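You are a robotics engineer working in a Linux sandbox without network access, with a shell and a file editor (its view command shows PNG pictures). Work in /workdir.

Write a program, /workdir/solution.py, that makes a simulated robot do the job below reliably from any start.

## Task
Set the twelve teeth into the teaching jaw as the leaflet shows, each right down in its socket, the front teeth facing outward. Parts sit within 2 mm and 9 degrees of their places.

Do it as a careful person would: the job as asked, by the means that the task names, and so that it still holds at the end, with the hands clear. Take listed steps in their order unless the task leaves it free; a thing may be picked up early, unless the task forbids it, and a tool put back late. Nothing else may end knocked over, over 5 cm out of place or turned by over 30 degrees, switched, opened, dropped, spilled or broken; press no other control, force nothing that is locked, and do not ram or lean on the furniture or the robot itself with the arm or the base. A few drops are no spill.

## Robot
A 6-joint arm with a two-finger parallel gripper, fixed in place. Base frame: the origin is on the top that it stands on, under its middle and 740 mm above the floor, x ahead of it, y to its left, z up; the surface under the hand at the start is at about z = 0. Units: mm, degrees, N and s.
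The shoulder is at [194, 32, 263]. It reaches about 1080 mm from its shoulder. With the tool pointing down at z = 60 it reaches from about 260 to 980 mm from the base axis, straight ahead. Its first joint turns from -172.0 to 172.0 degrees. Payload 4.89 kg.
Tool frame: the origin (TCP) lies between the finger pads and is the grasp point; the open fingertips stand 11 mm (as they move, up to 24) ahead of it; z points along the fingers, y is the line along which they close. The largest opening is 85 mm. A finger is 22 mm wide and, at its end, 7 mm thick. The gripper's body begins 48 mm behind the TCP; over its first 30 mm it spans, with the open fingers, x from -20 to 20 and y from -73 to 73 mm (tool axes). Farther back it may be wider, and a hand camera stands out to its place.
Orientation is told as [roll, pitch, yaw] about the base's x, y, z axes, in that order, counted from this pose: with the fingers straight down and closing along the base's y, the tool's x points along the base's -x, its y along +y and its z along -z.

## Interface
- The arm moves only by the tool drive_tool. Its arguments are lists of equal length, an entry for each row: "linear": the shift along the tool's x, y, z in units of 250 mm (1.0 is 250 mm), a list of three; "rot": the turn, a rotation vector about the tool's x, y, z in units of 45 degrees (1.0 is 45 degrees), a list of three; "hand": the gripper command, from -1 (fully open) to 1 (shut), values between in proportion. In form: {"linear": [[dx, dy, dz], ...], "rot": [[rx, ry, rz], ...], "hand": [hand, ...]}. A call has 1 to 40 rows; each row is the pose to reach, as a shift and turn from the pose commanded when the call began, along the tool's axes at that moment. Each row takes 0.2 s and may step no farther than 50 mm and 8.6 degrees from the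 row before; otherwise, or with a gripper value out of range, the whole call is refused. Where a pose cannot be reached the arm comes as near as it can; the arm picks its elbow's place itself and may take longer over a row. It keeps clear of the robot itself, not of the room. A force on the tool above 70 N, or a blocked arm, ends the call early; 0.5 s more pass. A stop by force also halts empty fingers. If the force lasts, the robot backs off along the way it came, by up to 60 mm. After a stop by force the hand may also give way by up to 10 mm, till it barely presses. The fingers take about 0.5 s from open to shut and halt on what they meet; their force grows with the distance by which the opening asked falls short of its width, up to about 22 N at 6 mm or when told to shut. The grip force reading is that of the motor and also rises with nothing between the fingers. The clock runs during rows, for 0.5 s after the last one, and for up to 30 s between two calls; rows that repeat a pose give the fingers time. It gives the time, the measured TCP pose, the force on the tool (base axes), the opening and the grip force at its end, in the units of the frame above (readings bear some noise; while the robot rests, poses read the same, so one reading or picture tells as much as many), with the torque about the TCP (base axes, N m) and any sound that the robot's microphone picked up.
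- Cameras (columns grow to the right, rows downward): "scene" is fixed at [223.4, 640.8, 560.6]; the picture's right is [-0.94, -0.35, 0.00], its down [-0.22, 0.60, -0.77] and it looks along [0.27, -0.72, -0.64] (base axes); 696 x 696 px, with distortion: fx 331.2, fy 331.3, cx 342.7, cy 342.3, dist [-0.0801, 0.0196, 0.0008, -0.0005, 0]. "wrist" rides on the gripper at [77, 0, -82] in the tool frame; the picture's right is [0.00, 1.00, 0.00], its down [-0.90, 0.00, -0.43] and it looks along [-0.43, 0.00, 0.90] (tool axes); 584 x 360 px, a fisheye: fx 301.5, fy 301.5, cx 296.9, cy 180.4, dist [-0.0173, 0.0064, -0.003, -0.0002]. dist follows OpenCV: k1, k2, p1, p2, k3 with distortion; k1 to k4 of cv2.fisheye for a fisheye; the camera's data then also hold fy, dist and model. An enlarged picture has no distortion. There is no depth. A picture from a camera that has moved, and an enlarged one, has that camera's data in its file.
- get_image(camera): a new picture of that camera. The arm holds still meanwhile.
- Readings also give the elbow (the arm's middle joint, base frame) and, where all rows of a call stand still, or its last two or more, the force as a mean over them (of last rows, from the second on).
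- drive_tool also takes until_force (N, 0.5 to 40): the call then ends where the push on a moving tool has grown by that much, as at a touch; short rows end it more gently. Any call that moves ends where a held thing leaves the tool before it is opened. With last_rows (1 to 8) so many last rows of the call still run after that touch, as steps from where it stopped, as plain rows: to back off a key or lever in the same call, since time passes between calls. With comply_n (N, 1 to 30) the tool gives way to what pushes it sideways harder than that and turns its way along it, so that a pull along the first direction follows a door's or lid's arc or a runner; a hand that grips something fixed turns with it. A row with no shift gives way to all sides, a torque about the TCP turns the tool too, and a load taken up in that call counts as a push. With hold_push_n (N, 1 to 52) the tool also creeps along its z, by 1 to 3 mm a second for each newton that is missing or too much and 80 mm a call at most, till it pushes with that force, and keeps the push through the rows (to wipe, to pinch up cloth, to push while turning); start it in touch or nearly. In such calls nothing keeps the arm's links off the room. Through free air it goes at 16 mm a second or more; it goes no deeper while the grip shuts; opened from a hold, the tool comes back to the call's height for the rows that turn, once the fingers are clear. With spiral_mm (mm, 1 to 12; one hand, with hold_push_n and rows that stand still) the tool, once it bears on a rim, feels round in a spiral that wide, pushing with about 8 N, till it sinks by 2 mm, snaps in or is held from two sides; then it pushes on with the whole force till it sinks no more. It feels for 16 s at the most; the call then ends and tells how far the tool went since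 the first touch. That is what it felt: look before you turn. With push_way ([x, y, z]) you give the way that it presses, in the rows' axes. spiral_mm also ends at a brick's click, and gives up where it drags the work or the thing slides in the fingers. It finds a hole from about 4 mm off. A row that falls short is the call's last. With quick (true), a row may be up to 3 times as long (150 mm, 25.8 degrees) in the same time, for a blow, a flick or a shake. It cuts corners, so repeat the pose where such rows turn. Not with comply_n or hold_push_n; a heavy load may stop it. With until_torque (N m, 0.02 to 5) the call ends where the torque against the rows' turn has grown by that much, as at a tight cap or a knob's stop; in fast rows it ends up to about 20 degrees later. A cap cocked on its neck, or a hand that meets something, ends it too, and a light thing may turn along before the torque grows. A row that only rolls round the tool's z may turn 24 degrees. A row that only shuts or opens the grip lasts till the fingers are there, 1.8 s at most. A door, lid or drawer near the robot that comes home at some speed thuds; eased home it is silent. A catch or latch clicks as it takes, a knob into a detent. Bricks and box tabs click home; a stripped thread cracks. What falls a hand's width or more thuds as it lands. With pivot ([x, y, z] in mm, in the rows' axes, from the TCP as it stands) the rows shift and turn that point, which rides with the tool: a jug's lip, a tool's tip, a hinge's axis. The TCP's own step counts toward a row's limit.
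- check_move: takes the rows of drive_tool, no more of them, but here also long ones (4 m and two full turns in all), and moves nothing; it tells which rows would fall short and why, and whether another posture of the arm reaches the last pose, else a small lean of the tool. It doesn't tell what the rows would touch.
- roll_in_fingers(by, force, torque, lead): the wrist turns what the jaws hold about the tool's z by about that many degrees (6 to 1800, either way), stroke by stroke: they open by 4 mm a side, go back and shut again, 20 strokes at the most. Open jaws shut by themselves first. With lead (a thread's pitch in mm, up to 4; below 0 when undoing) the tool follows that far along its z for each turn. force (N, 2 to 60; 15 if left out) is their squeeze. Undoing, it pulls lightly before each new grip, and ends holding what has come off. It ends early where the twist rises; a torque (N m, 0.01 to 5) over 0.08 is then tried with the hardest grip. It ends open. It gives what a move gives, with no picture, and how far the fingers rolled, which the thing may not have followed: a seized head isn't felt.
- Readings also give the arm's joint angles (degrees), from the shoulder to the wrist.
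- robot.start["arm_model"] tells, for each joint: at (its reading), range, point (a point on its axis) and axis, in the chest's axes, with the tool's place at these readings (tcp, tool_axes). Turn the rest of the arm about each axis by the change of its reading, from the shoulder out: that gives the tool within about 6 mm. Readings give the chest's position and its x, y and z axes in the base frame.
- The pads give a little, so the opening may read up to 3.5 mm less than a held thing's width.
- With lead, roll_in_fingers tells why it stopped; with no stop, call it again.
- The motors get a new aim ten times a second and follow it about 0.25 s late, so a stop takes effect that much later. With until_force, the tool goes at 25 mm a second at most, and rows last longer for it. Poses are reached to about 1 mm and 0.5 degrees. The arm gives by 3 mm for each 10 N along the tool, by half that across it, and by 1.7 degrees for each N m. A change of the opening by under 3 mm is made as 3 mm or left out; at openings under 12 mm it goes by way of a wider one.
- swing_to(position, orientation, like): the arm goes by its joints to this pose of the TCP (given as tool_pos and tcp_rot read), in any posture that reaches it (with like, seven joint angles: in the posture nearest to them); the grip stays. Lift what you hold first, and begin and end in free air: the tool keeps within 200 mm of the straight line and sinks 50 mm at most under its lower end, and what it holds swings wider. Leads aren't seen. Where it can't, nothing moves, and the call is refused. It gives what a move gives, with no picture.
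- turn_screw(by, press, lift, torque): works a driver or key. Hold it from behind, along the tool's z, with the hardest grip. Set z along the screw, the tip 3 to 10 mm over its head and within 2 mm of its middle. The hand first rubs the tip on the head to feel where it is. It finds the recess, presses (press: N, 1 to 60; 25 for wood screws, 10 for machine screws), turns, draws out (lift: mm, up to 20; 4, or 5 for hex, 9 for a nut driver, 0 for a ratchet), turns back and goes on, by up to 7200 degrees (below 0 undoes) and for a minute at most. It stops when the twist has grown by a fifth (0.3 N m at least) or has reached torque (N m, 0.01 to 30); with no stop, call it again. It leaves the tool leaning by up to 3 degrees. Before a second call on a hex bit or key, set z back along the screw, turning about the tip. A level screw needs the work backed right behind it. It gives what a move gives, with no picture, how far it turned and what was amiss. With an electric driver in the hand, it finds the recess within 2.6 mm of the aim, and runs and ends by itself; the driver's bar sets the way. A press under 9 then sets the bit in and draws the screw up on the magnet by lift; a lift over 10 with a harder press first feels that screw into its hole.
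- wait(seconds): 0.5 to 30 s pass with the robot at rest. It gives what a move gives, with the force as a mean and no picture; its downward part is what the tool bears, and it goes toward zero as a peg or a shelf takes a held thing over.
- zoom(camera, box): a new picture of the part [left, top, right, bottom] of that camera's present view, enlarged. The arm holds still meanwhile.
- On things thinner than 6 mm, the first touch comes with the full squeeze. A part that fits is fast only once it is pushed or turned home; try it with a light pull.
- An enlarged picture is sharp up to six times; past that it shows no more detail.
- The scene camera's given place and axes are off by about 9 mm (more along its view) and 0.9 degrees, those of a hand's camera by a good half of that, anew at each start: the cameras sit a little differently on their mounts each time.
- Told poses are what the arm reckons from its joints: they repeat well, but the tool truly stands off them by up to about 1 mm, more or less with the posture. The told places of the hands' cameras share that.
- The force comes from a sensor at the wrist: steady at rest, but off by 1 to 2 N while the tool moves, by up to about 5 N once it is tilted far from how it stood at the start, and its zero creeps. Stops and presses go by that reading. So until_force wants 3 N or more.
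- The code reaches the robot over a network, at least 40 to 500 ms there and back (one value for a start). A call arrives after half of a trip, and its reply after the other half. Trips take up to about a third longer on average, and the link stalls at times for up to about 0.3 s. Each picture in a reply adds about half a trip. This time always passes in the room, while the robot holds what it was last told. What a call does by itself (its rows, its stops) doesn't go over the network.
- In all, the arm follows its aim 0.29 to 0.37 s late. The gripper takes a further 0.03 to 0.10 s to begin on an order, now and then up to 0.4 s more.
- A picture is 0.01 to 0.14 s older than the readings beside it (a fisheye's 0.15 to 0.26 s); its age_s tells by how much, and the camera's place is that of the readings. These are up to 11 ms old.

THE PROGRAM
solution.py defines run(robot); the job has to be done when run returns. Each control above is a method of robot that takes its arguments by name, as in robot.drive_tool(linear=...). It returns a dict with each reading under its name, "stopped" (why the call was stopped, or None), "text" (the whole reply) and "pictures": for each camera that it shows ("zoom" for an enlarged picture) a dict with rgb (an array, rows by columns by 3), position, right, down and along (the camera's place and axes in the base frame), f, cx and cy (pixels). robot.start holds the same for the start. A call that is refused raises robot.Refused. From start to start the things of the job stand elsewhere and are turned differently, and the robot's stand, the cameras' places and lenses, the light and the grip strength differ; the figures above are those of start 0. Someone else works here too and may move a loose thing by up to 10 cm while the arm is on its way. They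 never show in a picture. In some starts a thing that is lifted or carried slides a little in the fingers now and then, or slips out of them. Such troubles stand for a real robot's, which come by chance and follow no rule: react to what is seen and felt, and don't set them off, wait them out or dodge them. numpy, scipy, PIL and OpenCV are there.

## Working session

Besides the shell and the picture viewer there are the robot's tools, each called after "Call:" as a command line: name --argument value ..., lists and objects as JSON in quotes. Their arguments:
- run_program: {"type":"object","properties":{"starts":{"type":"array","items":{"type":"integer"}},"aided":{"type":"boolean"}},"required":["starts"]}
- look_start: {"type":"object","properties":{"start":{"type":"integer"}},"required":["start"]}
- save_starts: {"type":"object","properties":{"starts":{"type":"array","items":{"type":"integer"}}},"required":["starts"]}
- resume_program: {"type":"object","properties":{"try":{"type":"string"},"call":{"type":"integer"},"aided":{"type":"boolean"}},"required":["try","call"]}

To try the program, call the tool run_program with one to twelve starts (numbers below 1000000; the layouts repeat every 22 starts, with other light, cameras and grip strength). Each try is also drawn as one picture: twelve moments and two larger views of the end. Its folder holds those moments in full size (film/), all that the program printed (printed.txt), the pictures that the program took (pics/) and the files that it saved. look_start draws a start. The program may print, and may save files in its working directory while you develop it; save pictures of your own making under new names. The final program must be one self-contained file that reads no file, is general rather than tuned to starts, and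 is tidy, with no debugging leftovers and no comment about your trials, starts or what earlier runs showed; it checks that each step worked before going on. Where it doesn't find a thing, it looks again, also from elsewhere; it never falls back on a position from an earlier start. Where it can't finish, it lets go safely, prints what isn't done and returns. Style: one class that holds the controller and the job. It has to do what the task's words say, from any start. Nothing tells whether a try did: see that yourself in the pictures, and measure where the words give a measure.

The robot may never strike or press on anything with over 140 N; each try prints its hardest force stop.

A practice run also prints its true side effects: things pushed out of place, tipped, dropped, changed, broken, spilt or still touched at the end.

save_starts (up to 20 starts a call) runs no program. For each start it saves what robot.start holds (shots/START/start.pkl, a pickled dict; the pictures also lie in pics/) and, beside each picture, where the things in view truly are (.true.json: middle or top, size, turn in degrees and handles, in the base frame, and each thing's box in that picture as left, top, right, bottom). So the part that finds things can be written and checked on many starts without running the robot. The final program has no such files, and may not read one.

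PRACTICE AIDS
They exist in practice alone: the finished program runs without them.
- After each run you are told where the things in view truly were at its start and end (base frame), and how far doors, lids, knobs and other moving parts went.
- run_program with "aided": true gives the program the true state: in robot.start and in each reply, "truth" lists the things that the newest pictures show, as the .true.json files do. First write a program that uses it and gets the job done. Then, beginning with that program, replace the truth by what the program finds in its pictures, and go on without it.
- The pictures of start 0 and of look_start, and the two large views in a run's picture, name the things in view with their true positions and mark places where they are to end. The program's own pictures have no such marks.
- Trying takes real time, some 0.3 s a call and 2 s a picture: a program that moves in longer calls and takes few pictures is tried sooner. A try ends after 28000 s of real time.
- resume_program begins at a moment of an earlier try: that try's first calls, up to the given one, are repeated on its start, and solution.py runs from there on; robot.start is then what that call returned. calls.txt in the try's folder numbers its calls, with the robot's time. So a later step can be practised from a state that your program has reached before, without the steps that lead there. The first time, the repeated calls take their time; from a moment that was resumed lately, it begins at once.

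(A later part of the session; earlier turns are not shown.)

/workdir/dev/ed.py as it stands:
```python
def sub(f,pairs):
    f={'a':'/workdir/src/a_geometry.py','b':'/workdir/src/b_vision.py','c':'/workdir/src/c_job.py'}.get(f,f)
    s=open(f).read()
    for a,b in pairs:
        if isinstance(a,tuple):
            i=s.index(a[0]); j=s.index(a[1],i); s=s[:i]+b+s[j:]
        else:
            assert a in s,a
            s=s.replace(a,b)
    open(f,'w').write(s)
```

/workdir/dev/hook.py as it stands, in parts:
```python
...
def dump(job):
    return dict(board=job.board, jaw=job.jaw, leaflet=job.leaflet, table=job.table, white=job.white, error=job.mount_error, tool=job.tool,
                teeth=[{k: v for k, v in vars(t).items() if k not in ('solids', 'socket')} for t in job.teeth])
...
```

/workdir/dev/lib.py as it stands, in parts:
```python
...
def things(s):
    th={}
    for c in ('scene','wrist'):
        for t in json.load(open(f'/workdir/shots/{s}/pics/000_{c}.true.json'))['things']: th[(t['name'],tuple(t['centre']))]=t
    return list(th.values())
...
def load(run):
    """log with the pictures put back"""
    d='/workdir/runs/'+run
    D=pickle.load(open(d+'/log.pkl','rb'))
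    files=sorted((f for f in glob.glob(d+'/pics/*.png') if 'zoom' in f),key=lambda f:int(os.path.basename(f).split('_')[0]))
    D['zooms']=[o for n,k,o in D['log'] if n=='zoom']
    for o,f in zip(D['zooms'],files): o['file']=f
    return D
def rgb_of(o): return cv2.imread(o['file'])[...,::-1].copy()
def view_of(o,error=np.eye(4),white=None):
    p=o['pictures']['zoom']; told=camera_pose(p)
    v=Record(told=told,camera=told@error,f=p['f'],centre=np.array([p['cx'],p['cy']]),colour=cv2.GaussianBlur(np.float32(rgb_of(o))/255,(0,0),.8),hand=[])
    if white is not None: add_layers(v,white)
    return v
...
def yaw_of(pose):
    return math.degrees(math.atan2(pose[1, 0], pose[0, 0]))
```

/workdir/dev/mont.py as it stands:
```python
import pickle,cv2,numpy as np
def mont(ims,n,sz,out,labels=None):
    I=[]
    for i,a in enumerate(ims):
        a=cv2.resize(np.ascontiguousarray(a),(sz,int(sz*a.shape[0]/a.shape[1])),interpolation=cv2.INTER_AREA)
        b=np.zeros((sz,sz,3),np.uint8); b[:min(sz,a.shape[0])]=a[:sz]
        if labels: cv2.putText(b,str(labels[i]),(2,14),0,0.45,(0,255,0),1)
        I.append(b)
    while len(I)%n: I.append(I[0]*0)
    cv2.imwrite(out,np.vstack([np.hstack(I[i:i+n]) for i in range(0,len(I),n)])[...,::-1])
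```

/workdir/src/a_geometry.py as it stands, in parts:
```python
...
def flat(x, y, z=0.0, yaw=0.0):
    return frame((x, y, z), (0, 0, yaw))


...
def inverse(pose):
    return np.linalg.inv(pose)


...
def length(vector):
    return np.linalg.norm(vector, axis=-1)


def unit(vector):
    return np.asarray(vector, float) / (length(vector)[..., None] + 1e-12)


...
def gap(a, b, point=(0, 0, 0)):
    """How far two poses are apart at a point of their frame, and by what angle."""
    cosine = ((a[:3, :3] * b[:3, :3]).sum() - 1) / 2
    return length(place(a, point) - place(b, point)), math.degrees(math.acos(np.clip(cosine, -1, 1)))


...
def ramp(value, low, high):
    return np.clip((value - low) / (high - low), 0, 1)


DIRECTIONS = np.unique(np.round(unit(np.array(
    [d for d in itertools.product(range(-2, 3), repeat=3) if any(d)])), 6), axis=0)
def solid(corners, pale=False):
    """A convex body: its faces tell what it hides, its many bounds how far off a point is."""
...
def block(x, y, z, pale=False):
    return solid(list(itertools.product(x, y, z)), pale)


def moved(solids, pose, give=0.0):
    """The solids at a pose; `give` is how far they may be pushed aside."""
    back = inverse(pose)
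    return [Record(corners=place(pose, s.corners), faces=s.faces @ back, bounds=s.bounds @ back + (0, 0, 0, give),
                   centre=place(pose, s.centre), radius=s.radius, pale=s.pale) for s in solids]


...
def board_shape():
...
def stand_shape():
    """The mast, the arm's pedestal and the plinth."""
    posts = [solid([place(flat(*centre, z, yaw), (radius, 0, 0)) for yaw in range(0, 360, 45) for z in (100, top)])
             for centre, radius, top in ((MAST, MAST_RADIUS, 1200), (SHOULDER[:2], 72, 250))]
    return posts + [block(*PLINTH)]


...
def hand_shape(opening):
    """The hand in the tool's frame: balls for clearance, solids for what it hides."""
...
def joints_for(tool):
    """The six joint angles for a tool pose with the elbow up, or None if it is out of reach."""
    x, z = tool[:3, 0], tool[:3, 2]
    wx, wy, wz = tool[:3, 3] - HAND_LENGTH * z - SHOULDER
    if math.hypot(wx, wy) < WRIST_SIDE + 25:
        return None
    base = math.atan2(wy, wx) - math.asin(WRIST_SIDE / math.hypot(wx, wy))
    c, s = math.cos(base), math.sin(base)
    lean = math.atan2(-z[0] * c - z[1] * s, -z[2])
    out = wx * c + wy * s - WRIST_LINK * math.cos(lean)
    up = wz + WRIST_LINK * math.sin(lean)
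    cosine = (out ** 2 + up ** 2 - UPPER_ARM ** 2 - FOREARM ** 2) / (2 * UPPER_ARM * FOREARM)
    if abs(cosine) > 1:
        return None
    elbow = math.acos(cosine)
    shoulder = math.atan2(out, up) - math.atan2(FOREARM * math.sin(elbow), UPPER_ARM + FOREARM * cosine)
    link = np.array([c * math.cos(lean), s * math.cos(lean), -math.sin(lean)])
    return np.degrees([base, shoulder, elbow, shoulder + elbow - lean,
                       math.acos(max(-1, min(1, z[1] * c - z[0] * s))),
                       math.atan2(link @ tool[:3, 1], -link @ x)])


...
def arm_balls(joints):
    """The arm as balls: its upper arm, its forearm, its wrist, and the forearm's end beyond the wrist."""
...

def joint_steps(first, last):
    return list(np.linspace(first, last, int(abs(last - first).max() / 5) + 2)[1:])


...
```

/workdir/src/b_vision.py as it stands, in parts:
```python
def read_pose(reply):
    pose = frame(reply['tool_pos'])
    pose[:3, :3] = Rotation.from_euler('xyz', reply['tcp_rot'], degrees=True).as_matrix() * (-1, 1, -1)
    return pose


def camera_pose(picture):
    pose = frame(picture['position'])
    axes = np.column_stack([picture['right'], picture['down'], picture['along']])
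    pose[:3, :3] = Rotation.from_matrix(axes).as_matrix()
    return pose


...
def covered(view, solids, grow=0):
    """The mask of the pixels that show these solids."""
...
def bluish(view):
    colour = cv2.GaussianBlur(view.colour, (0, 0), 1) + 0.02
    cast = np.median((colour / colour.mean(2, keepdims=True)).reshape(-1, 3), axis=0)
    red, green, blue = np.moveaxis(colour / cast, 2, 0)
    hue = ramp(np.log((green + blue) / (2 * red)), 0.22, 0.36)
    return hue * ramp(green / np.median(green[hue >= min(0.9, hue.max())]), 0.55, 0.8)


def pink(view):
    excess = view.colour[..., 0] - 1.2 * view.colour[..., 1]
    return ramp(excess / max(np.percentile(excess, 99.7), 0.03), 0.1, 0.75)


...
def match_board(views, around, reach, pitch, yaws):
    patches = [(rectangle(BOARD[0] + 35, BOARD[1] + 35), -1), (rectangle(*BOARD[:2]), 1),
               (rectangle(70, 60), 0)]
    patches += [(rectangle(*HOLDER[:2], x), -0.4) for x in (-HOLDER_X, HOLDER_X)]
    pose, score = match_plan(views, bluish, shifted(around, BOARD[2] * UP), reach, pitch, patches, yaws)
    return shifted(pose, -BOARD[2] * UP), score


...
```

View /workdir/m1.png

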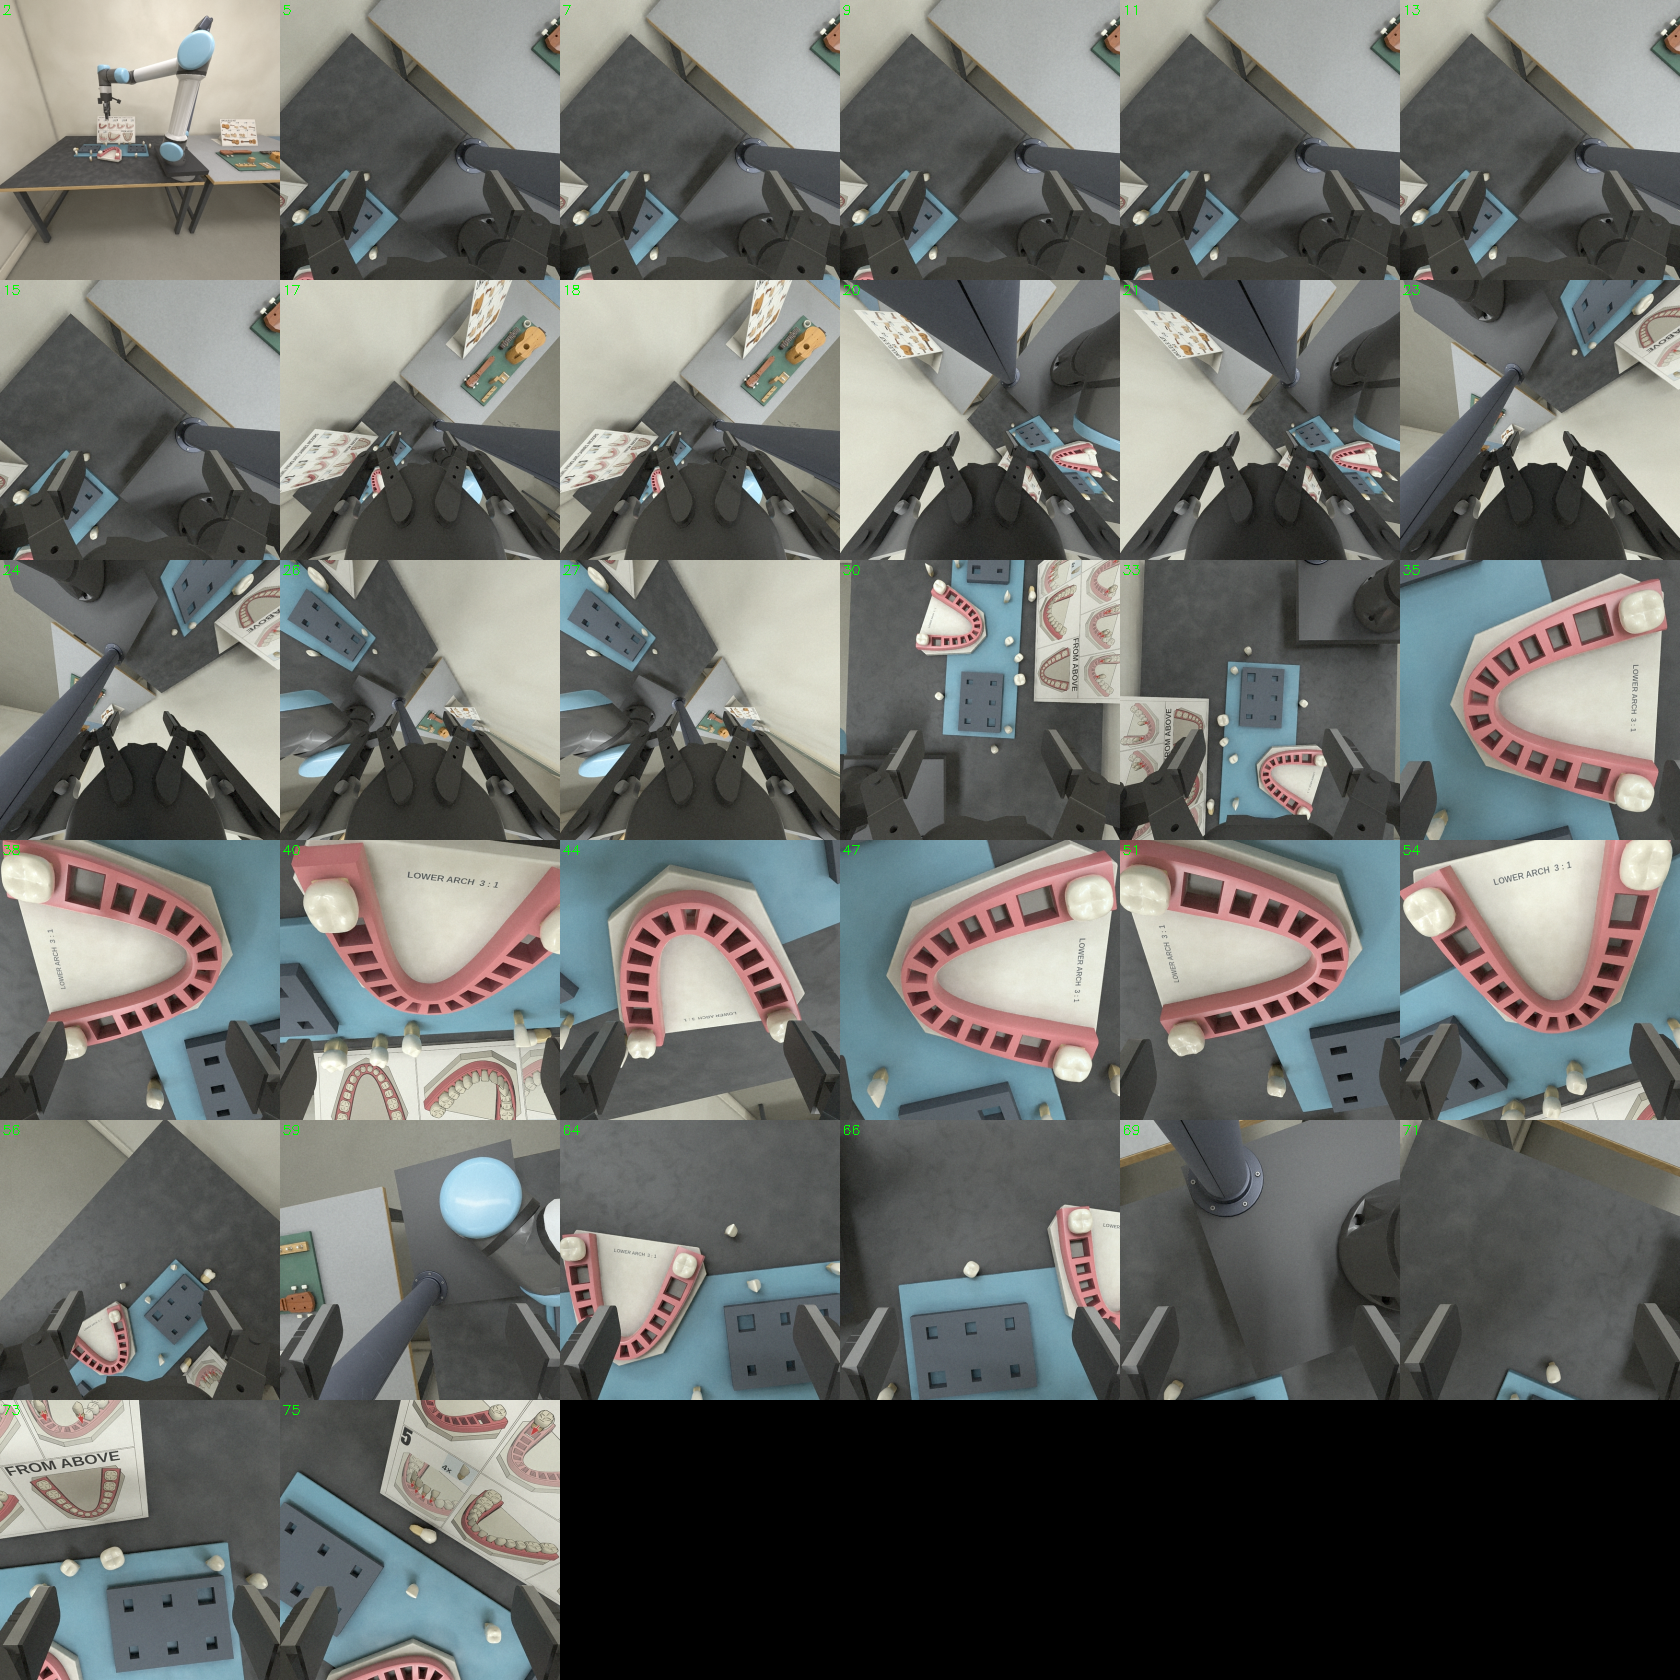

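```bash
cd /workdir && cat > dev/scene.py <<'E'
exec(open('/workdir/dev/lib.py').read())
def cases():
    f='/workdir/dev/scenes.pkl'; C=pickle.load(open(f,'rb')) if os.path.exists(f) else {}
    for d in sorted(glob.glob('/workdir/runs/02[4578]_*')+glob.glob('/workdir/runs/03[34789]_*')+glob.glob('/workdir/runs/04*')):
        r=os.path.basename(d)
        if r in C or not os.path.exists(d+'/log.pkl'): continue
        D=load(r); C[r]=dict(zooms=D['zooms'][:24],state=D['state'])
    pickle.dump(C,open(f,'wb')); return C
if __name__=='__main__':
  for r,c in cases().items():
    if r.startswith('039'): continue
    v=view_of(c['zooms'][0]); B=c['state']['board']
    b,s=match_board([v],flat(450,0),(600,800),8,range(0,180,4)); b2,s2=match_board([v],B,64,8,range(-8,9,4))
    el=math.degrees(math.asin(unit(v.camera[:3,3]-B[:3,3])[2]))
    print(r[9:],int(r[9:])%22,'el %.0f d %.0f score %.2f true %.2f off %.0f'%(el,length(v.camera[:3,3]-B[:3,3]),s,s2,gap(b,B)[0]),'<<<<' if gap(b,B)[0]>70 else '')
E
python3 dev/scene.py | sort -k8 -n | head -24
```

```text
114 4 el 45 d 1026 score 0.21 true 0.21 off 14 
359 7 el 30 d 1121 score 0.36 true 0.23 off 550 <<<<
387 13 el 43 d 1055 score 0.38 true 0.40 off 24 
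126 16 el 40 d 883 score 0.39 true 0.40 off 14 
51 7 el 29 d 1155 score 0.42 true 0.43 off 29 
219 21 el 42 d 1075 score 0.45 true 0.45 off 22 
321 13 el 47 d 762 score 0.46 true 0.46 off 22 
44 0 el 48 d 750 score 0.48 true 0.54 off 15 
220 0 el 55 d 877 score 0.49 true 0.49 off 16 
365 13 el 56 d 671 score 0.50 true 0.54 off 8 
324 16 el 47 d 992 score 0.51 true 0.51 off 14 
24 2 el 40 d 1126 score 0.52 true 0.56 off 18 
119 9 el 54 d 689 score 0.53 true 0.60 off 6 
123 13 el 66 d 613 score 0.53 true 0.55 off 11 
313 5 el 70 d 592 score 0.53 true 0.54 off 18 
330 0 el 48 d 751 score 0.53 true 0.55 off 13 
340 10 el 48 d 755 score 0.53 true 0.56 off 19 
201 3 el 68 d 602 score 0.54 true 0.53 off 4 
211 13 el 47 d 761 score 0.54 true 0.56 off 12 
202 4 el 41 d 847 score 0.55 true 0.58 off 8 
310 2 el 33 d 1032 score 0.55 true 0.59 off 29 
326 18 el 79 d 730 score 0.55 true 0.61 off 9 
333 3 el 76 d 574 score 0.55 true 0.55 off 6 
341 11 el 39 d 897 score 0.55 true 0.56 off 15 
```

```bash
cd /workdir && python3 - <<'E'
exec(open('/workdir/dev/scene.py').read().split("if __name__")[0])
C=cases(); ims=[]
for n in (114,359,387,126):
    c=[c for r,c in C.items() if r.endswith('start%d'%n)][0]; v=view_of(c['zooms'][0])
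    ims.append((u8(v.colour),u8(np.dstack([pink(v),0*pink(v),bluish(v)])+0.2*v.colour)))
mont([i[0] for i in ims]+[i[1] for i in ims],4,450,'m1.png')
E
```

```text
(no output)
```

View /workdir/m1.png

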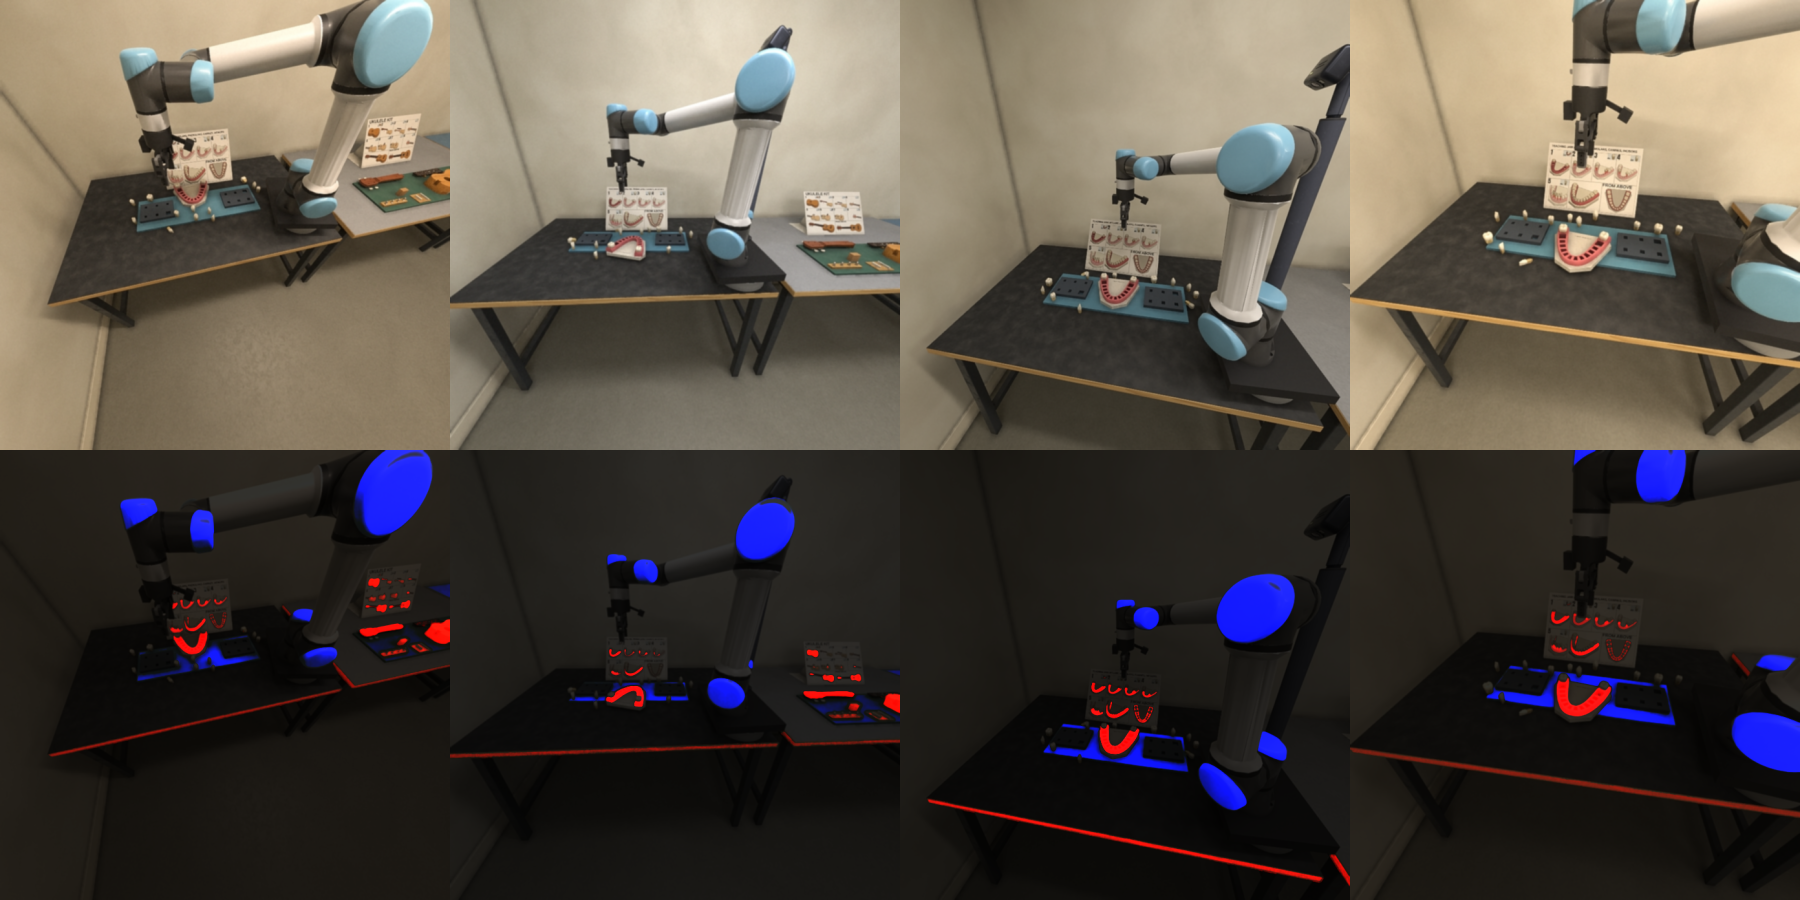

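Call:
save_starts --starts '[1000,1001,1002,1003,1004,1005,1006,1007,1008,1009,1010,1011,1012,1013,1014,1015,1016,1017,1018,1019]'

```text
shots/1000: start.pkl, pics/000_scene.true.json, pics/000_wrist.true.json
shots/1001: start.pkl, pics/000_scene.true.json, pics/000_wrist.true.json
shots/1002: start.pkl, pics/000_scene.true.json, pics/000_wrist.true.json
shots/1003: start.pkl, pics/000_scene.true.json, pics/000_wrist.true.json
shots/1004: start.pkl, pics/000_scene.true.json, pics/000_wrist.true.json
shots/1005: start.pkl, pics/000_scene.true.json, pics/000_wrist.true.json
shots/1006: start.pkl, pics/000_scene.true.json, pics/000_wrist.true.json
shots/1007: start.pkl, pics/000_scene.true.json, pics/000_wrist.true.json
shots/1008: start.pkl, pics/000_scene.true.json, pics/000_wrist.true.json
shots/1009: start.pkl, pics/000_scene.true.json, pics/000_wrist.true.json
shots/1010: start.pkl, pics/000_scene.true.json, pics/000_wrist.true.json
shots/1011: start.pkl, pics/000_scene.true.json, pics/000_wrist.true.json
shots/1012: start.pkl, pics/000_scene.true.json, pics/000_wrist.true.json
shots/1013: start.pkl, pics/000_scene.true.json, pics/000_wrist.true.json
shots/1014: start.pkl, pics/000_scene.true.json, pics/000_wrist.true.json
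shots/1015: start.pkl, pics/000_scene.true.json, pics/000_wrist.true.json
shots/1016: start.pkl, pics/000_scene.true.json, pics/000_wrist.true.json
shots/1017: start.pkl, pics/000_scene.true.json, pics/000_wrist.true.json
shots/1018: start.pkl, pics/000_scene.true.json, pics/000_wrist.true.json
shots/1019: start.pkl, pics/000_scene.true.json, pics/000_wrist.true.json
```

```bash
cd /workdir; ls shots; python3 - <<'E'
exec(open('/workdir/dev/scene.py').read().split("if __name__")[0])
for r in ('040_start359','040_start387','040_start338','040_start370'):
    D=load(r); print({k:v for k,v in D['log'][0][2]['pictures']['scene'].items() if k in('f','fy','cx','cy','dist','model')},D['log'][0][2]['pictures']['scene']['rgb'].shape); o=D['zooms'][0]; print({k:v for k,v in o['pictures']['zoom'].items() if k in('f','cx','cy')},rgb_of(o).shape)
E
```

```text
0
1
10
1000
1001
1002
1003
1004
1005
1006
1007
1008
1009
1010
1011
1012
1013
1014
1015
1016
1017
1018
1019
11
12
13
14
15
16
17
18
19
2
20
21
22
23
3
36
4
5
6
7
8
9
{'f': 297.9, 'cx': 342.7, 'cy': 342.3, 'fy': 298.0, 'dist': array([-0.08,  0.02,  0.  , -0.  ,  0.  ]), 'model': 'radial'} (696, 696, 3)
{'f': 274.6, 'cx': 341.5, 'cy': 343.0} (696, 696, 3)
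{'f': 341.9, 'cx': 342.7, 'cy': 342.3, 'fy': 342.0, 'dist': array([-0.08,  0.02,  0.  , -0.  ,  0.  ]), 'model': 'radial'} (696, 696, 3)
{'f': 314.2, 'cx': 342.0, 'cy': 343.7} (696, 696, 3)
{'f': 327.4, 'cx': 342.7, 'cy': 342.3, 'fy': 327.5, 'dist': array([-0.08,  0.02,  0.  , -0.  ,  0.  ]), 'model': 'radial'} (696, 696, 3)
{'f': 302.1, 'cx': 342.1, 'cy': 343.8} (696, 696, 3)
{'f': 375.6, 'cx': 342.7, 'cy': 342.3, 'fy': 375.7, 'dist': array([-0.08,  0.02,  0.  , -0.  ,  0.  ]), 'model': 'radial'} (696, 696, 3)
{'f': 344.3, 'cx': 341.8, 'cy': 343.4} (696, 696, 3)
```

Call:
save_starts --starts '[1020,1021,1022,1023,1024,1025,1026,1027,1028,1029,1030,1031,1032,1033,1034,1035,1036,1037,1038,1039]'

```text
shots/1020: start.pkl, pics/000_scene.true.json, pics/000_wrist.true.json
shots/1021: start.pkl, pics/000_scene.true.json, pics/000_wrist.true.json
shots/1022: start.pkl, pics/000_scene.true.json, pics/000_wrist.true.json
shots/1023: start.pkl, pics/000_scene.true.json, pics/000_wrist.true.json
shots/1024: start.pkl, pics/000_scene.true.json, pics/000_wrist.true.json
shots/1025: start.pkl, pics/000_scene.true.json, pics/000_wrist.true.json
shots/1026: start.pkl, pics/000_scene.true.json, pics/000_wrist.true.json
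shots/1027: start.pkl, pics/000_scene.true.json, pics/000_wrist.true.json
shots/1028: start.pkl, pics/000_scene.true.json, pics/000_wrist.true.json
shots/1029: start.pkl, pics/000_scene.true.json, pics/000_wrist.true.json
shots/1030: start.pkl, pics/000_scene.true.json, pics/000_wrist.true.json
shots/1031: start.pkl, pics/000_scene.true.json, pics/000_wrist.true.json
shots/1032: start.pkl, pics/000_scene.true.json, pics/000_wrist.true.json
shots/1033: start.pkl, pics/000_scene.true.json, pics/000_wrist.true.json
shots/1034: start.pkl, pics/000_scene.true.json, pics/000_wrist.true.json
shots/1035: start.pkl, pics/000_scene.true.json, pics/000_wrist.true.json
shots/1036: start.pkl, pics/000_scene.true.json, pics/000_wrist.true.json
shots/1037: start.pkl, pics/000_scene.true.json, pics/000_wrist.true.json
shots/1038: start.pkl, pics/000_scene.true.json, pics/000_wrist.true.json
shots/1039: start.pkl, pics/000_scene.true.json, pics/000_wrist.true.json
```

Call:
save_starts --starts '[1040,1041,1042,1043,1044,1045,1046,1047,1048,1049,1050,1051,1052,1053,1054,1055,1056,1057,1058,1059]'

```text
shots/1040: start.pkl, pics/000_scene.true.json, pics/000_wrist.true.json
shots/1041: start.pkl, pics/000_scene.true.json, pics/000_wrist.true.json
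shots/1042: start.pkl, pics/000_scene.true.json, pics/000_wrist.true.json
shots/1043: start.pkl, pics/000_scene.true.json, pics/000_wrist.true.json
shots/1044: start.pkl, pics/000_scene.true.json, pics/000_wrist.true.json
shots/1045: start.pkl, pics/000_scene.true.json, pics/000_wrist.true.json
shots/1046: start.pkl, pics/000_scene.true.json, pics/000_wrist.true.json
shots/1047: start.pkl, pics/000_scene.true.json, pics/000_wrist.true.json
shots/1048: start.pkl, pics/000_scene.true.json, pics/000_wrist.true.json
shots/1049: start.pkl, pics/000_scene.true.json, pics/000_wrist.true.json
shots/1050: start.pkl, pics/000_scene.true.json, pics/000_wrist.true.json
shots/1051: start.pkl, pics/000_scene.true.json, pics/000_wrist.true.json
shots/1052: start.pkl, pics/000_scene.true.json, pics/000_wrist.true.json
shots/1053: start.pkl, pics/000_scene.true.json, pics/000_wrist.true.json
shots/1054: start.pkl, pics/000_scene.true.json, pics/000_wrist.true.json
shots/1055: start.pkl, pics/000_scene.true.json, pics/000_wrist.true.json
shots/1056: start.pkl, pics/000_scene.true.json, pics/000_wrist.true.json
shots/1057: start.pkl, pics/000_scene.true.json, pics/000_wrist.true.json
shots/1058: start.pkl, pics/000_scene.true.json, pics/000_wrist.true.json
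shots/1059: start.pkl, pics/000_scene.true.json, pics/000_wrist.true.json
```

Call:
save_starts --starts '[1060,1063,1082,1085,1104,1107,1126,1129,1148,1151,1069,1091,1072,1094,1077,1099,1080,1102,1173,1195]'

```text
shots/1060: start.pkl, pics/000_scene.true.json, pics/000_wrist.true.json
shots/1063: start.pkl, pics/000_scene.true.json, pics/000_wrist.true.json
shots/1082: start.pkl, pics/000_scene.true.json, pics/000_wrist.true.json
shots/1085: start.pkl, pics/000_scene.true.json, pics/000_wrist.true.json
shots/1104: start.pkl, pics/000_scene.true.json, pics/000_wrist.true.json
shots/1107: start.pkl, pics/000_scene.true.json, pics/000_wrist.true.json
shots/1126: start.pkl, pics/000_scene.true.json, pics/000_wrist.true.json
shots/1129: start.pkl, pics/000_scene.true.json, pics/000_wrist.true.json
shots/1148: start.pkl, pics/000_scene.true.json, pics/000_wrist.true.json
shots/1151: start.pkl, pics/000_scene.true.json, pics/000_wrist.true.json
shots/1069: start.pkl, pics/000_scene.true.json, pics/000_wrist.true.json
shots/1091: start.pkl, pics/000_scene.true.json, pics/000_wrist.true.json
shots/1072: start.pkl, pics/000_scene.true.json, pics/000_wrist.true.json
shots/1094: start.pkl, pics/000_scene.true.json, pics/000_wrist.true.json
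shots/1077: start.pkl, pics/000_scene.true.json, pics/000_wrist.true.json
shots/1099: start.pkl, pics/000_scene.true.json, pics/000_wrist.true.json
shots/1080: start.pkl, pics/000_scene.true.json, pics/000_wrist.true.json
shots/1102: start.pkl, pics/000_scene.true.json, pics/000_wrist.true.json
shots/1173: start.pkl, pics/000_scene.true.json, pics/000_wrist.true.json
shots/1195: start.pkl, pics/000_scene.true.json, pics/000_wrist.true.json
```

```bash
cd /workdir && cat > dev/scene2.py <<'E'
exec(open('/workdir/dev/scene.py').read().split("if __name__")[0])
def scene_cases():
    """name, view, tool, board, leaflet"""
    for s in sorted(map(int,os.listdir('/workdir/shots'))):
        R=pickle.load(open(f'/workdir/shots/{s}/start.pkl','rb')); p=R['pictures']['scene']; th={t['name']:t for t in things(s)}
        if 'tooth board' not in th: 
            o=[t for k in map(int,os.listdir('/workdir/shots')) if k%22==s%22 for t in things(k) if t['name']=='tooth board']
            if not o: continue
            th['tooth board']=o[0]
        K=np.array([[p['f'],0,p['cx']],[0,p['fy'],p['cy']],[0,0,1]]); K2=K.copy(); K2[0,0]=K2[1,1]=p['f']*.92
        rgb=cv2.undistort(p['rgb'],K,np.array(p['dist']),None,K2); c=camera_pose(p)
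        v=Record(told=c,camera=c,f=K2[0,0],centre=K2[:2,2],colour=cv2.GaussianBlur(np.float32(rgb)/255,(0,0),.8),hand=[])
        b=th['tooth board']; yield 's%d'%s,v,read_pose(R),flat(*b['centre'][:2],0,b['yaw'])
    for r,c in cases().items():
        if r.startswith('039') or r=='037_start312': continue
        o=c['zooms'][0]; D=None
        if 'tool' not in c: 
            D=load(r); c['tool']=read_pose(D['log'][1][2])
        yield r[9:],view_of(o),c['tool'],c['state']['board']
if __name__=='__main__':
  for n,v,tool,B in scene_cases():
    b,s=match_board([v],flat(450,0),(600,800),8,range(0,180,4))
    if s<0.42 or gap(b,B)[0]>60: print(n,int(n.strip('s'))%22,'score %.2f off %.0f'%(s,gap(b,B)[0]),flush=True)
E
sed -i "s/C\[r\]=dict(zooms=D\['zooms'\]\[:24\],state=D\['state'\])/C[r]=dict(zooms=D['zooms'][:24],state=D['state'],tool=read_pose(D['log'][1][2]))/" dev/scene.py; rm dev/scenes.pkl; timeout 550 python3 dev/scene2.py
```

```text
s7 7 score 0.31 off 12
s8 8 score 0.42 off 11
s9 9 score 0.41 off 18
s15 15 score 0.32 off 3
s23 1 score 0.29 off 20
s1011 21 score 0.38 off 21
s1019 7 score 0.22 off 24
s1080 2 score 0.27 off 18
s1091 13 score 0.30 off 10
s1107 7 score 0.41 off 5
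s1151 7 score 0.26 off 21
51 7 score 0.42 off 29
114 4 score 0.21 off 14
126 16 score 0.39 off 14
359 7 score 0.36 off 550
387 13 score 0.38 off 24
```

```bash
cd /workdir && cat > /tmp/q5.py <<'E'
exec(open('/workdir/dev/scene2.py').read().split("if __name__==")[0])
import matplotlib
E
cat > /tmp/q5.py <<'E'
exec(open('/workdir/dev/scene2.py').read().split("if __name__==")[0])
rows=[]
for n,v,tool,B in scene_cases():
    colour = cv2.GaussianBlur(v.colour, (0, 0), 1) + 0.02
    cast = np.median((colour / colour.mean(2, keepdims=True)).reshape(-1, 3), axis=0)
    r,g,b=np.moveaxis(colour/cast,2,0); h=np.log((g+b)/(2*r)); t=np.log(b/g)
    arm=covered(v,[Record(corners=x[:3]+(x[3]+15)*DIRECTIONS) for x in np.vstack(arm_balls(joints_for(tool)))])
    S=moved(board_shape().solids,B); hold=covered(v,S[:2]); board=covered(v,S[2:3],2)&~hold&~arm; m=h>0.25
    other=m&~arm&~covered(v,S[:3],15)
    f=lambda k:[k.sum()]+([np.median(h[k]),np.median(t[k]),np.median(g[k])] if k.sum()>10 else [np.nan]*3)
    rows.append(f(board&m)+f(hold)+f(other)+f(arm&m))
R=np.array(rows)
for k,n in enumerate(('board','holder','other','caps')):
    print(n); print(np.nanpercentile(R[:,4*k:4*k+4],(0,2,10,50,90,98,100),axis=0).T)
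E
python3 /tmp/q5.py
```

```text
board
[[ 1649.    2930.    4288.2   9949.   15963.4  19105.88 27211.  ]
 [    0.4      0.41     0.42     0.45     0.48     0.49     0.5 ]
 [    0.14     0.16     0.18     0.2      0.21     0.22     0.23]
 [    0.31     0.33     0.37     0.43     0.55     0.6      0.66]]
holder
[[ 1951.    2610.68  3696.6   7732.   12563.   14926.76 18766.  ]
 [    0.15     0.17     0.18     0.2      0.21     0.22     0.23]
 [    0.12     0.14     0.15     0.17     0.18     0.19     0.2 ]
 [    0.2      0.21     0.23     0.27     0.33     0.38     0.41]]
other
[[   0.      0.      0.    123.   2276.8  3701.72 5116.  ]
 [   0.26    0.26    0.27    0.31    0.42    0.51    0.54]
 [  -0.1    -0.07   -0.05    0.19    0.33    0.38    0.4 ]
 [   0.07    0.27    0.33    0.46    0.72    0.84    0.99]]
caps
[[    0.       0.     729.    8582.   19081.4  26950.72 37534.  ]
 [    0.29     0.31     0.37     0.4      0.45     0.46     0.49]
 [    0.14     0.14     0.16     0.19     0.22     0.24     0.37]
 [    0.27     0.33     0.37     0.49     0.64     0.73     0.83]]
```

```bash
cd /workdir && cat >> dev/scene2.py <<'E'
E
python3 - <<'E'
s=open('/workdir/dev/scene2.py').read()
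s=s.replace("if __name__==","""def wrist_view(o,error=np.eye(4)):
    v=view_of(o,error); v.hand=moved(hand_shape(85).solids,v.told@inverse(MOUNT)); return v
_R=pickle.load(open('/workdir/shots/0/start.pkl','rb')); MOUNT=inverse(read_pose(_R))@camera_pose(_R['pictures']['wrist'])
def wide_cases():
    for r,c in cases().items():
        if r in('037_start312',): continue
        k=8 if r.startswith('039') else 15 if r=='040_start359' else 1
        yield r[9:],[wrist_view(o) for o in c['zooms'][k:k+2]],c['state']['board']
if __name__==""",1) if 0 else s.replace("\nif __name__==","""
def wrist_view(o,error=np.eye(4)):
    v=view_of(o,error); v.hand=moved(hand_shape(85).solids,v.told@inverse(MOUNT)); return v
_R=pickle.load(open('/workdir/shots/0/start.pkl','rb')); MOUNT=inverse(read_pose(_R))@camera_pose(_R['pictures']['wrist'])
def wide_cases():
    for r,c in cases().items():
        if r in('037_start312',): continue
        k=8 if r.startswith('039') else 15 if r=='040_start359' else 1
        yield r[9:],[wrist_view(o) for o in c['zooms'][k:k+2]],c['state']['board']
if __name__==""")
open('/workdir/dev/scene2.py','w').write(s)
E
cat > /tmp/q6.py <<'E'
exec(open('/workdir/dev/scene2.py').read().split("\nif __name__==")[0])
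rows=[]
for n,V,B in wide_cases():
  for v in V:
    colour = cv2.GaussianBlur(v.colour, (0, 0), 1) + 0.02
    cast = np.median((colour / colour.mean(2, keepdims=True)).reshape(-1, 3), axis=0)
    r,g,b=np.moveaxis(colour/cast,2,0); h=np.log((g+b)/(2*r)); t=np.log(b/g)
    arm=covered(v,v.hand,3)
    S=moved(board_shape().solids,B); hold=covered(v,S[:2])&~arm; board=covered(v,S[2:3],2)&~hold&~arm; m=h>0.25
    other=m&~arm&~covered(v,S[:3],15)
    f=lambda k:[k.sum()]+([np.median(h[k]),np.median(t[k]),np.median(g[k])] if k.sum()>10 else [np.nan]*3)
    rows.append(f(board&m)+f(hold)+f(other))
R=np.array(rows)
for k,n in enumerate(('board','holder','other')):
    print(n); print(np.nanpercentile(R[:,4*k:4*k+4],(0,2,10,50,90,98,100),axis=0).T)
E
python3 /tmp/q6.py
```

```text
board
[[10129.   24618.9  25906.5  28479.5  33941.   36812.4  65533.  ]
 [    0.38     0.38     0.39     0.4      0.42     0.42     0.46]
 [    0.12     0.13     0.13     0.14     0.15     0.16     0.2 ]
 [    0.34     0.37     0.41     0.49     0.58     0.65     0.68]]
holder
[[ 1303.   15477.   18816.5  23276.   23718.   23798.6  23827.  ]
 [    0.13     0.14     0.14     0.15     0.16     0.18     0.34]
 [    0.1      0.1      0.11     0.11     0.13     0.15     0.17]
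 [    0.21     0.23     0.24     0.29     0.35     0.38     0.41]]
other
[[   0.      0.      0.      0.      0.    584.1  1756.  ]
 [   0.39    0.39    0.39    0.4     0.42    0.42    0.42]
 [   0.14    0.14    0.15    0.18    0.2     0.21    0.21]
 [   0.38    0.38    0.38    0.47    0.57    0.58    0.59]]
```

```bash
cd /workdir && python3 - <<'E'
exec(open('dev/ed.py').read())
sub('b',[(("    hue = ramp(np.log((green","\n\ndef pink"),'''    return ramp(np.log((green + blue) / (2 * red)), 0.24, 0.36) * ramp(np.log(blue / green), 0, 0.08)
''')])
sub('a',[("def joint_steps(",'''def arm_solids(joints):
    return [solid(ball[:3] + (ball[3] + 12) * DIRECTIONS) for ball in np.vstack(arm_balls(joints))]


def joint_steps(''')])
E
cat > /tmp/q7.py <<'E'
exec(open('/workdir/dev/scene2.py').read().split("\nif __name__==")[0])
R=[]
if sys.argv[1]=='s':
  for n,v,tool,B in scene_cases():
    v.hand=arm_solids(joints_for(tool))+stand_shape()
    b,s=match_board([v],flat(450,0),(600,800),8,range(0,180,4))
    v.hand+=moved([block((-360,360),(-140,140),(0,30))],B); s2=match_board([v],flat(450,0),(600,800),8,range(0,180,8))[1]
    R.append((s,s2,gap(b,B)[0],abs((yaw_of(b)-yaw_of(B)+90)%180-90)))
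    if s<0.42 or gap(b,B)[0]>60 or s2>.15: print(n,int(n.strip('s'))%22,'score %.2f false %.2f off %.0f'%(s,s2,gap(b,B)[0]),flush=True)
else:
  for n,V,B in wide_cases():
    b,s=match_board(V,B@flat(200,50,0,10),304,8,range(-20,21,4)); b,s=match_board(V,b,48,3,range(-5,6))
    s2=max(match_board(V,B@flat(x,0),48,3,range(-4,5,2))[1] for x in (-200,100))
    R.append((s,s2,*gap(b,B)))
    if s<0.6 or gap(b,B)[0]>25: print(n,R[-1])
print(np.percentile(R,(0,2,10,50,90,98,100),axis=0).T)
E
(timeout 560 python3 /tmp/q7.py s > /tmp/s.txt 2>&1 & timeout 560 python3 /tmp/q7.py w > /tmp/w.txt 2>&1; wait); cat /tmp/s.txt /tmp/w.txt
```

```text
s0 0 score 0.38 false 0.03 off 29
s2 2 score 0.42 false 0.00 off 33
s13 13 score 0.41 false 0.10 off 16
359 7 score 0.41 false 0.00 off 41
[[ 0.38  0.42  0.53  0.61  0.69  0.71  0.73]
 [ 0.    0.    0.    0.    0.01  0.05  0.1 ]
 [ 1.41  1.41  3.13 11.31 22.8  34.56 43.14]
 [ 0.    0.    0.    1.    2.    3.    4.  ]]
27 (0.5723012685775757, 0.36843305826187134, np.float64(1.4559981159192446), 0.9999999999991713)
62 (0.5064084529876709, 0.34105485677719116, np.float64(4.629251017839075), 1.0000000000006293)
63 (0.5973837375640869, 0.39713990688323975, np.float64(2.4398511483971754), 1.000000000001358)
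119 (0.5338825583457947, 0.332292377948761, np.float64(1.4824921459105818), 1.000000000001358)
210 (0.5865830183029175, 0.4081467390060425, np.float64(2.4398511483971066), 0.0)
215 (0.554269552230835, 0.4099698066711426, np.float64(1.4824921459104743), 2.0000000000001297)
216 (0.5998859405517578, 0.40647831559181213, np.float64(2.0034209486055046), 0.9999999999991713)
220 (0.5594848990440369, 0.3356231451034546, np.float64(1.4824921459105072), 0.9999999999991713)
320 (0.5828124284744263, 0.3743210732936859, np.float64(1.4559981159193334), 0.9999999999977132)
338 (0.5236101746559143, 0.3555631637573242, np.float64(5.263835511296216), 0.9999999999991713)
339 (0.5813297629356384, 0.3479599058628082, np.float64(2.787254233283932), 0.9999999999991713)
341 (0.5710687041282654, 0.3983892500400543, np.float64(5.047629328518349), 0.0)
338 (0.5229552388191223, 0.35402712225914, np.float64(5.263835511296214), 0.9999999999991713)
357 (0.5900231003761292, 0.40546715259552, np.float64(4.141302998868907), 0.0)
359 (0.5535642504692078, 0.41798996925354004, np.float64(1.4824921459105402), 1.7075472925031877e-06)
379 (0.5909889340400696, 0.3787296712398529, np.float64(2.4398511483970804), 1.0000000000006293)
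387 (0.5912962555885315, 0.4601407051086426, np.float64(9.174116506947986), 1.7075472925031877e-06)
[[0.51 0.52 0.57 0.65 0.71 0.73 0.73]
 [0.33 0.34 0.38 0.44 0.49 0.5  0.51]
 [0.27 0.94 1.46 2.19 5.26 6.91 9.17]
 [0.   0.   0.   0.   1.   1.   2.  ]]
```

```bash
cd /workdir && python3 - <<'E'
exec(open('/workdir/dev/lib.py').read())
D=load('040_start359')
for i in (15,17,18,20,21): print(D['log'][i][1],{k:v for k,v in D['log'][i][2]['pictures']['zoom'].items() if k in('f','cx','cy')})
for i in (57,58,60,61,205,206,207): print(i,D['log'][i][2].get('joint angles') or D['log'][i][2].keys(), D['log'][i][2]['text'][-200:].replace('\n',' '))
E
```

```text
{'camera': 'wrist', 'box': [119, 3, 474, 357]} {'f': 369.4, 'cx': 292.7, 'cy': 292.7}
{'camera': 'wrist', 'box': [13, 0, 373, 360]} {'f': 136.1, 'cx': 291.8, 'cy': 291.8}
{'camera': 'wrist', 'box': [220, 0, 580, 360]} {'f': 136.1, 'cx': 291.8, 'cy': 291.8}
{'camera': 'wrist', 'box': [13, 0, 373, 360]} {'f': 136.1, 'cx': 291.8, 'cy': 291.8}
{'camera': 'wrist', 'box': [220, 0, 580, 360]} {'f': 136.1, 'cx': 291.8, 'cy': 291.8}
57 [-55.7, -30.5, 0.0, 97.8, 63.6, 92.5, 61.7] , 92.5, 61.7] elbow: [-56.1, 182.0, 629.2] joints allow a turn about the tool's z of: [110.0, -230.0] chest position: [0.1, -0.1, 263.1] chest axes: [[1.0, 0.0, 0.0], [0.0, 1.0, 0.0], [0.0, 0.0, 1.0]]
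58 [-142.1, -44.2, 0.0, 94.3, 45.0, 111.3, -38.4] 111.3, -38.4] elbow: [298.1, 177.0, 568.1] joints allow a turn about the tool's z of: [210.0, -130.0] chest position: [0.1, -0.1, 263.1] chest axes: [[1.0, 0.0, 0.0], [0.0, 1.0, 0.0], [0.0, 0.0, 1.0]]
60 [-116.3, -35.9, 0.0, 90.6, 44.3, 117.4, -5.7] 's body; short by 21.0 mm and 5.0 degrees) joints allow a turn about the tool's z of: [180.0, -170.0] chest position: [0.1, -0.1, 263.1] chest axes: [[1.0, 0.0, 0.0], [0.0, 1.0, 0.0], [0.0, 0.0, 1.0]]
61 [-116.0, -35.8, 0.0, 90.5, 44.1, 117.3, -5.4] 's body; short by 17.0 mm and 4.0 degrees) joints allow a turn about the tool's z of: [180.0, -170.0] chest position: [0.1, -0.1, 263.1] chest axes: [[1.0, 0.0, 0.0], [0.0, 1.0, 0.0], [0.0, 0.0, 1.0]]
205 dict_keys(['stopped', 'text', '3.42 times; it has an f, cx and cy of its own', 'truth', 'pictures', 'file']) 3.42 times; it has an f, cx and cy of its own
206 [-96.2, 15.0, 0.0, 137.0, 142.4, 145.6, -117.2] t's body; short by 17.0 mm and 4.0 degrees) joints allow a turn about the tool's z of: [290.0, -50.0] chest position: [0.1, -0.1, 263.1] chest axes: [[1.0, 0.0, 0.0], [0.0, 1.0, 0.0], [0.0, 0.0, 1.0]]
207 dict_keys(['stopped', 'text', '5.78 times; it has an f, cx and cy of its own', 'truth', 'pictures', 'file']) 5.78 times; it has an f, cx and cy of its own
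```

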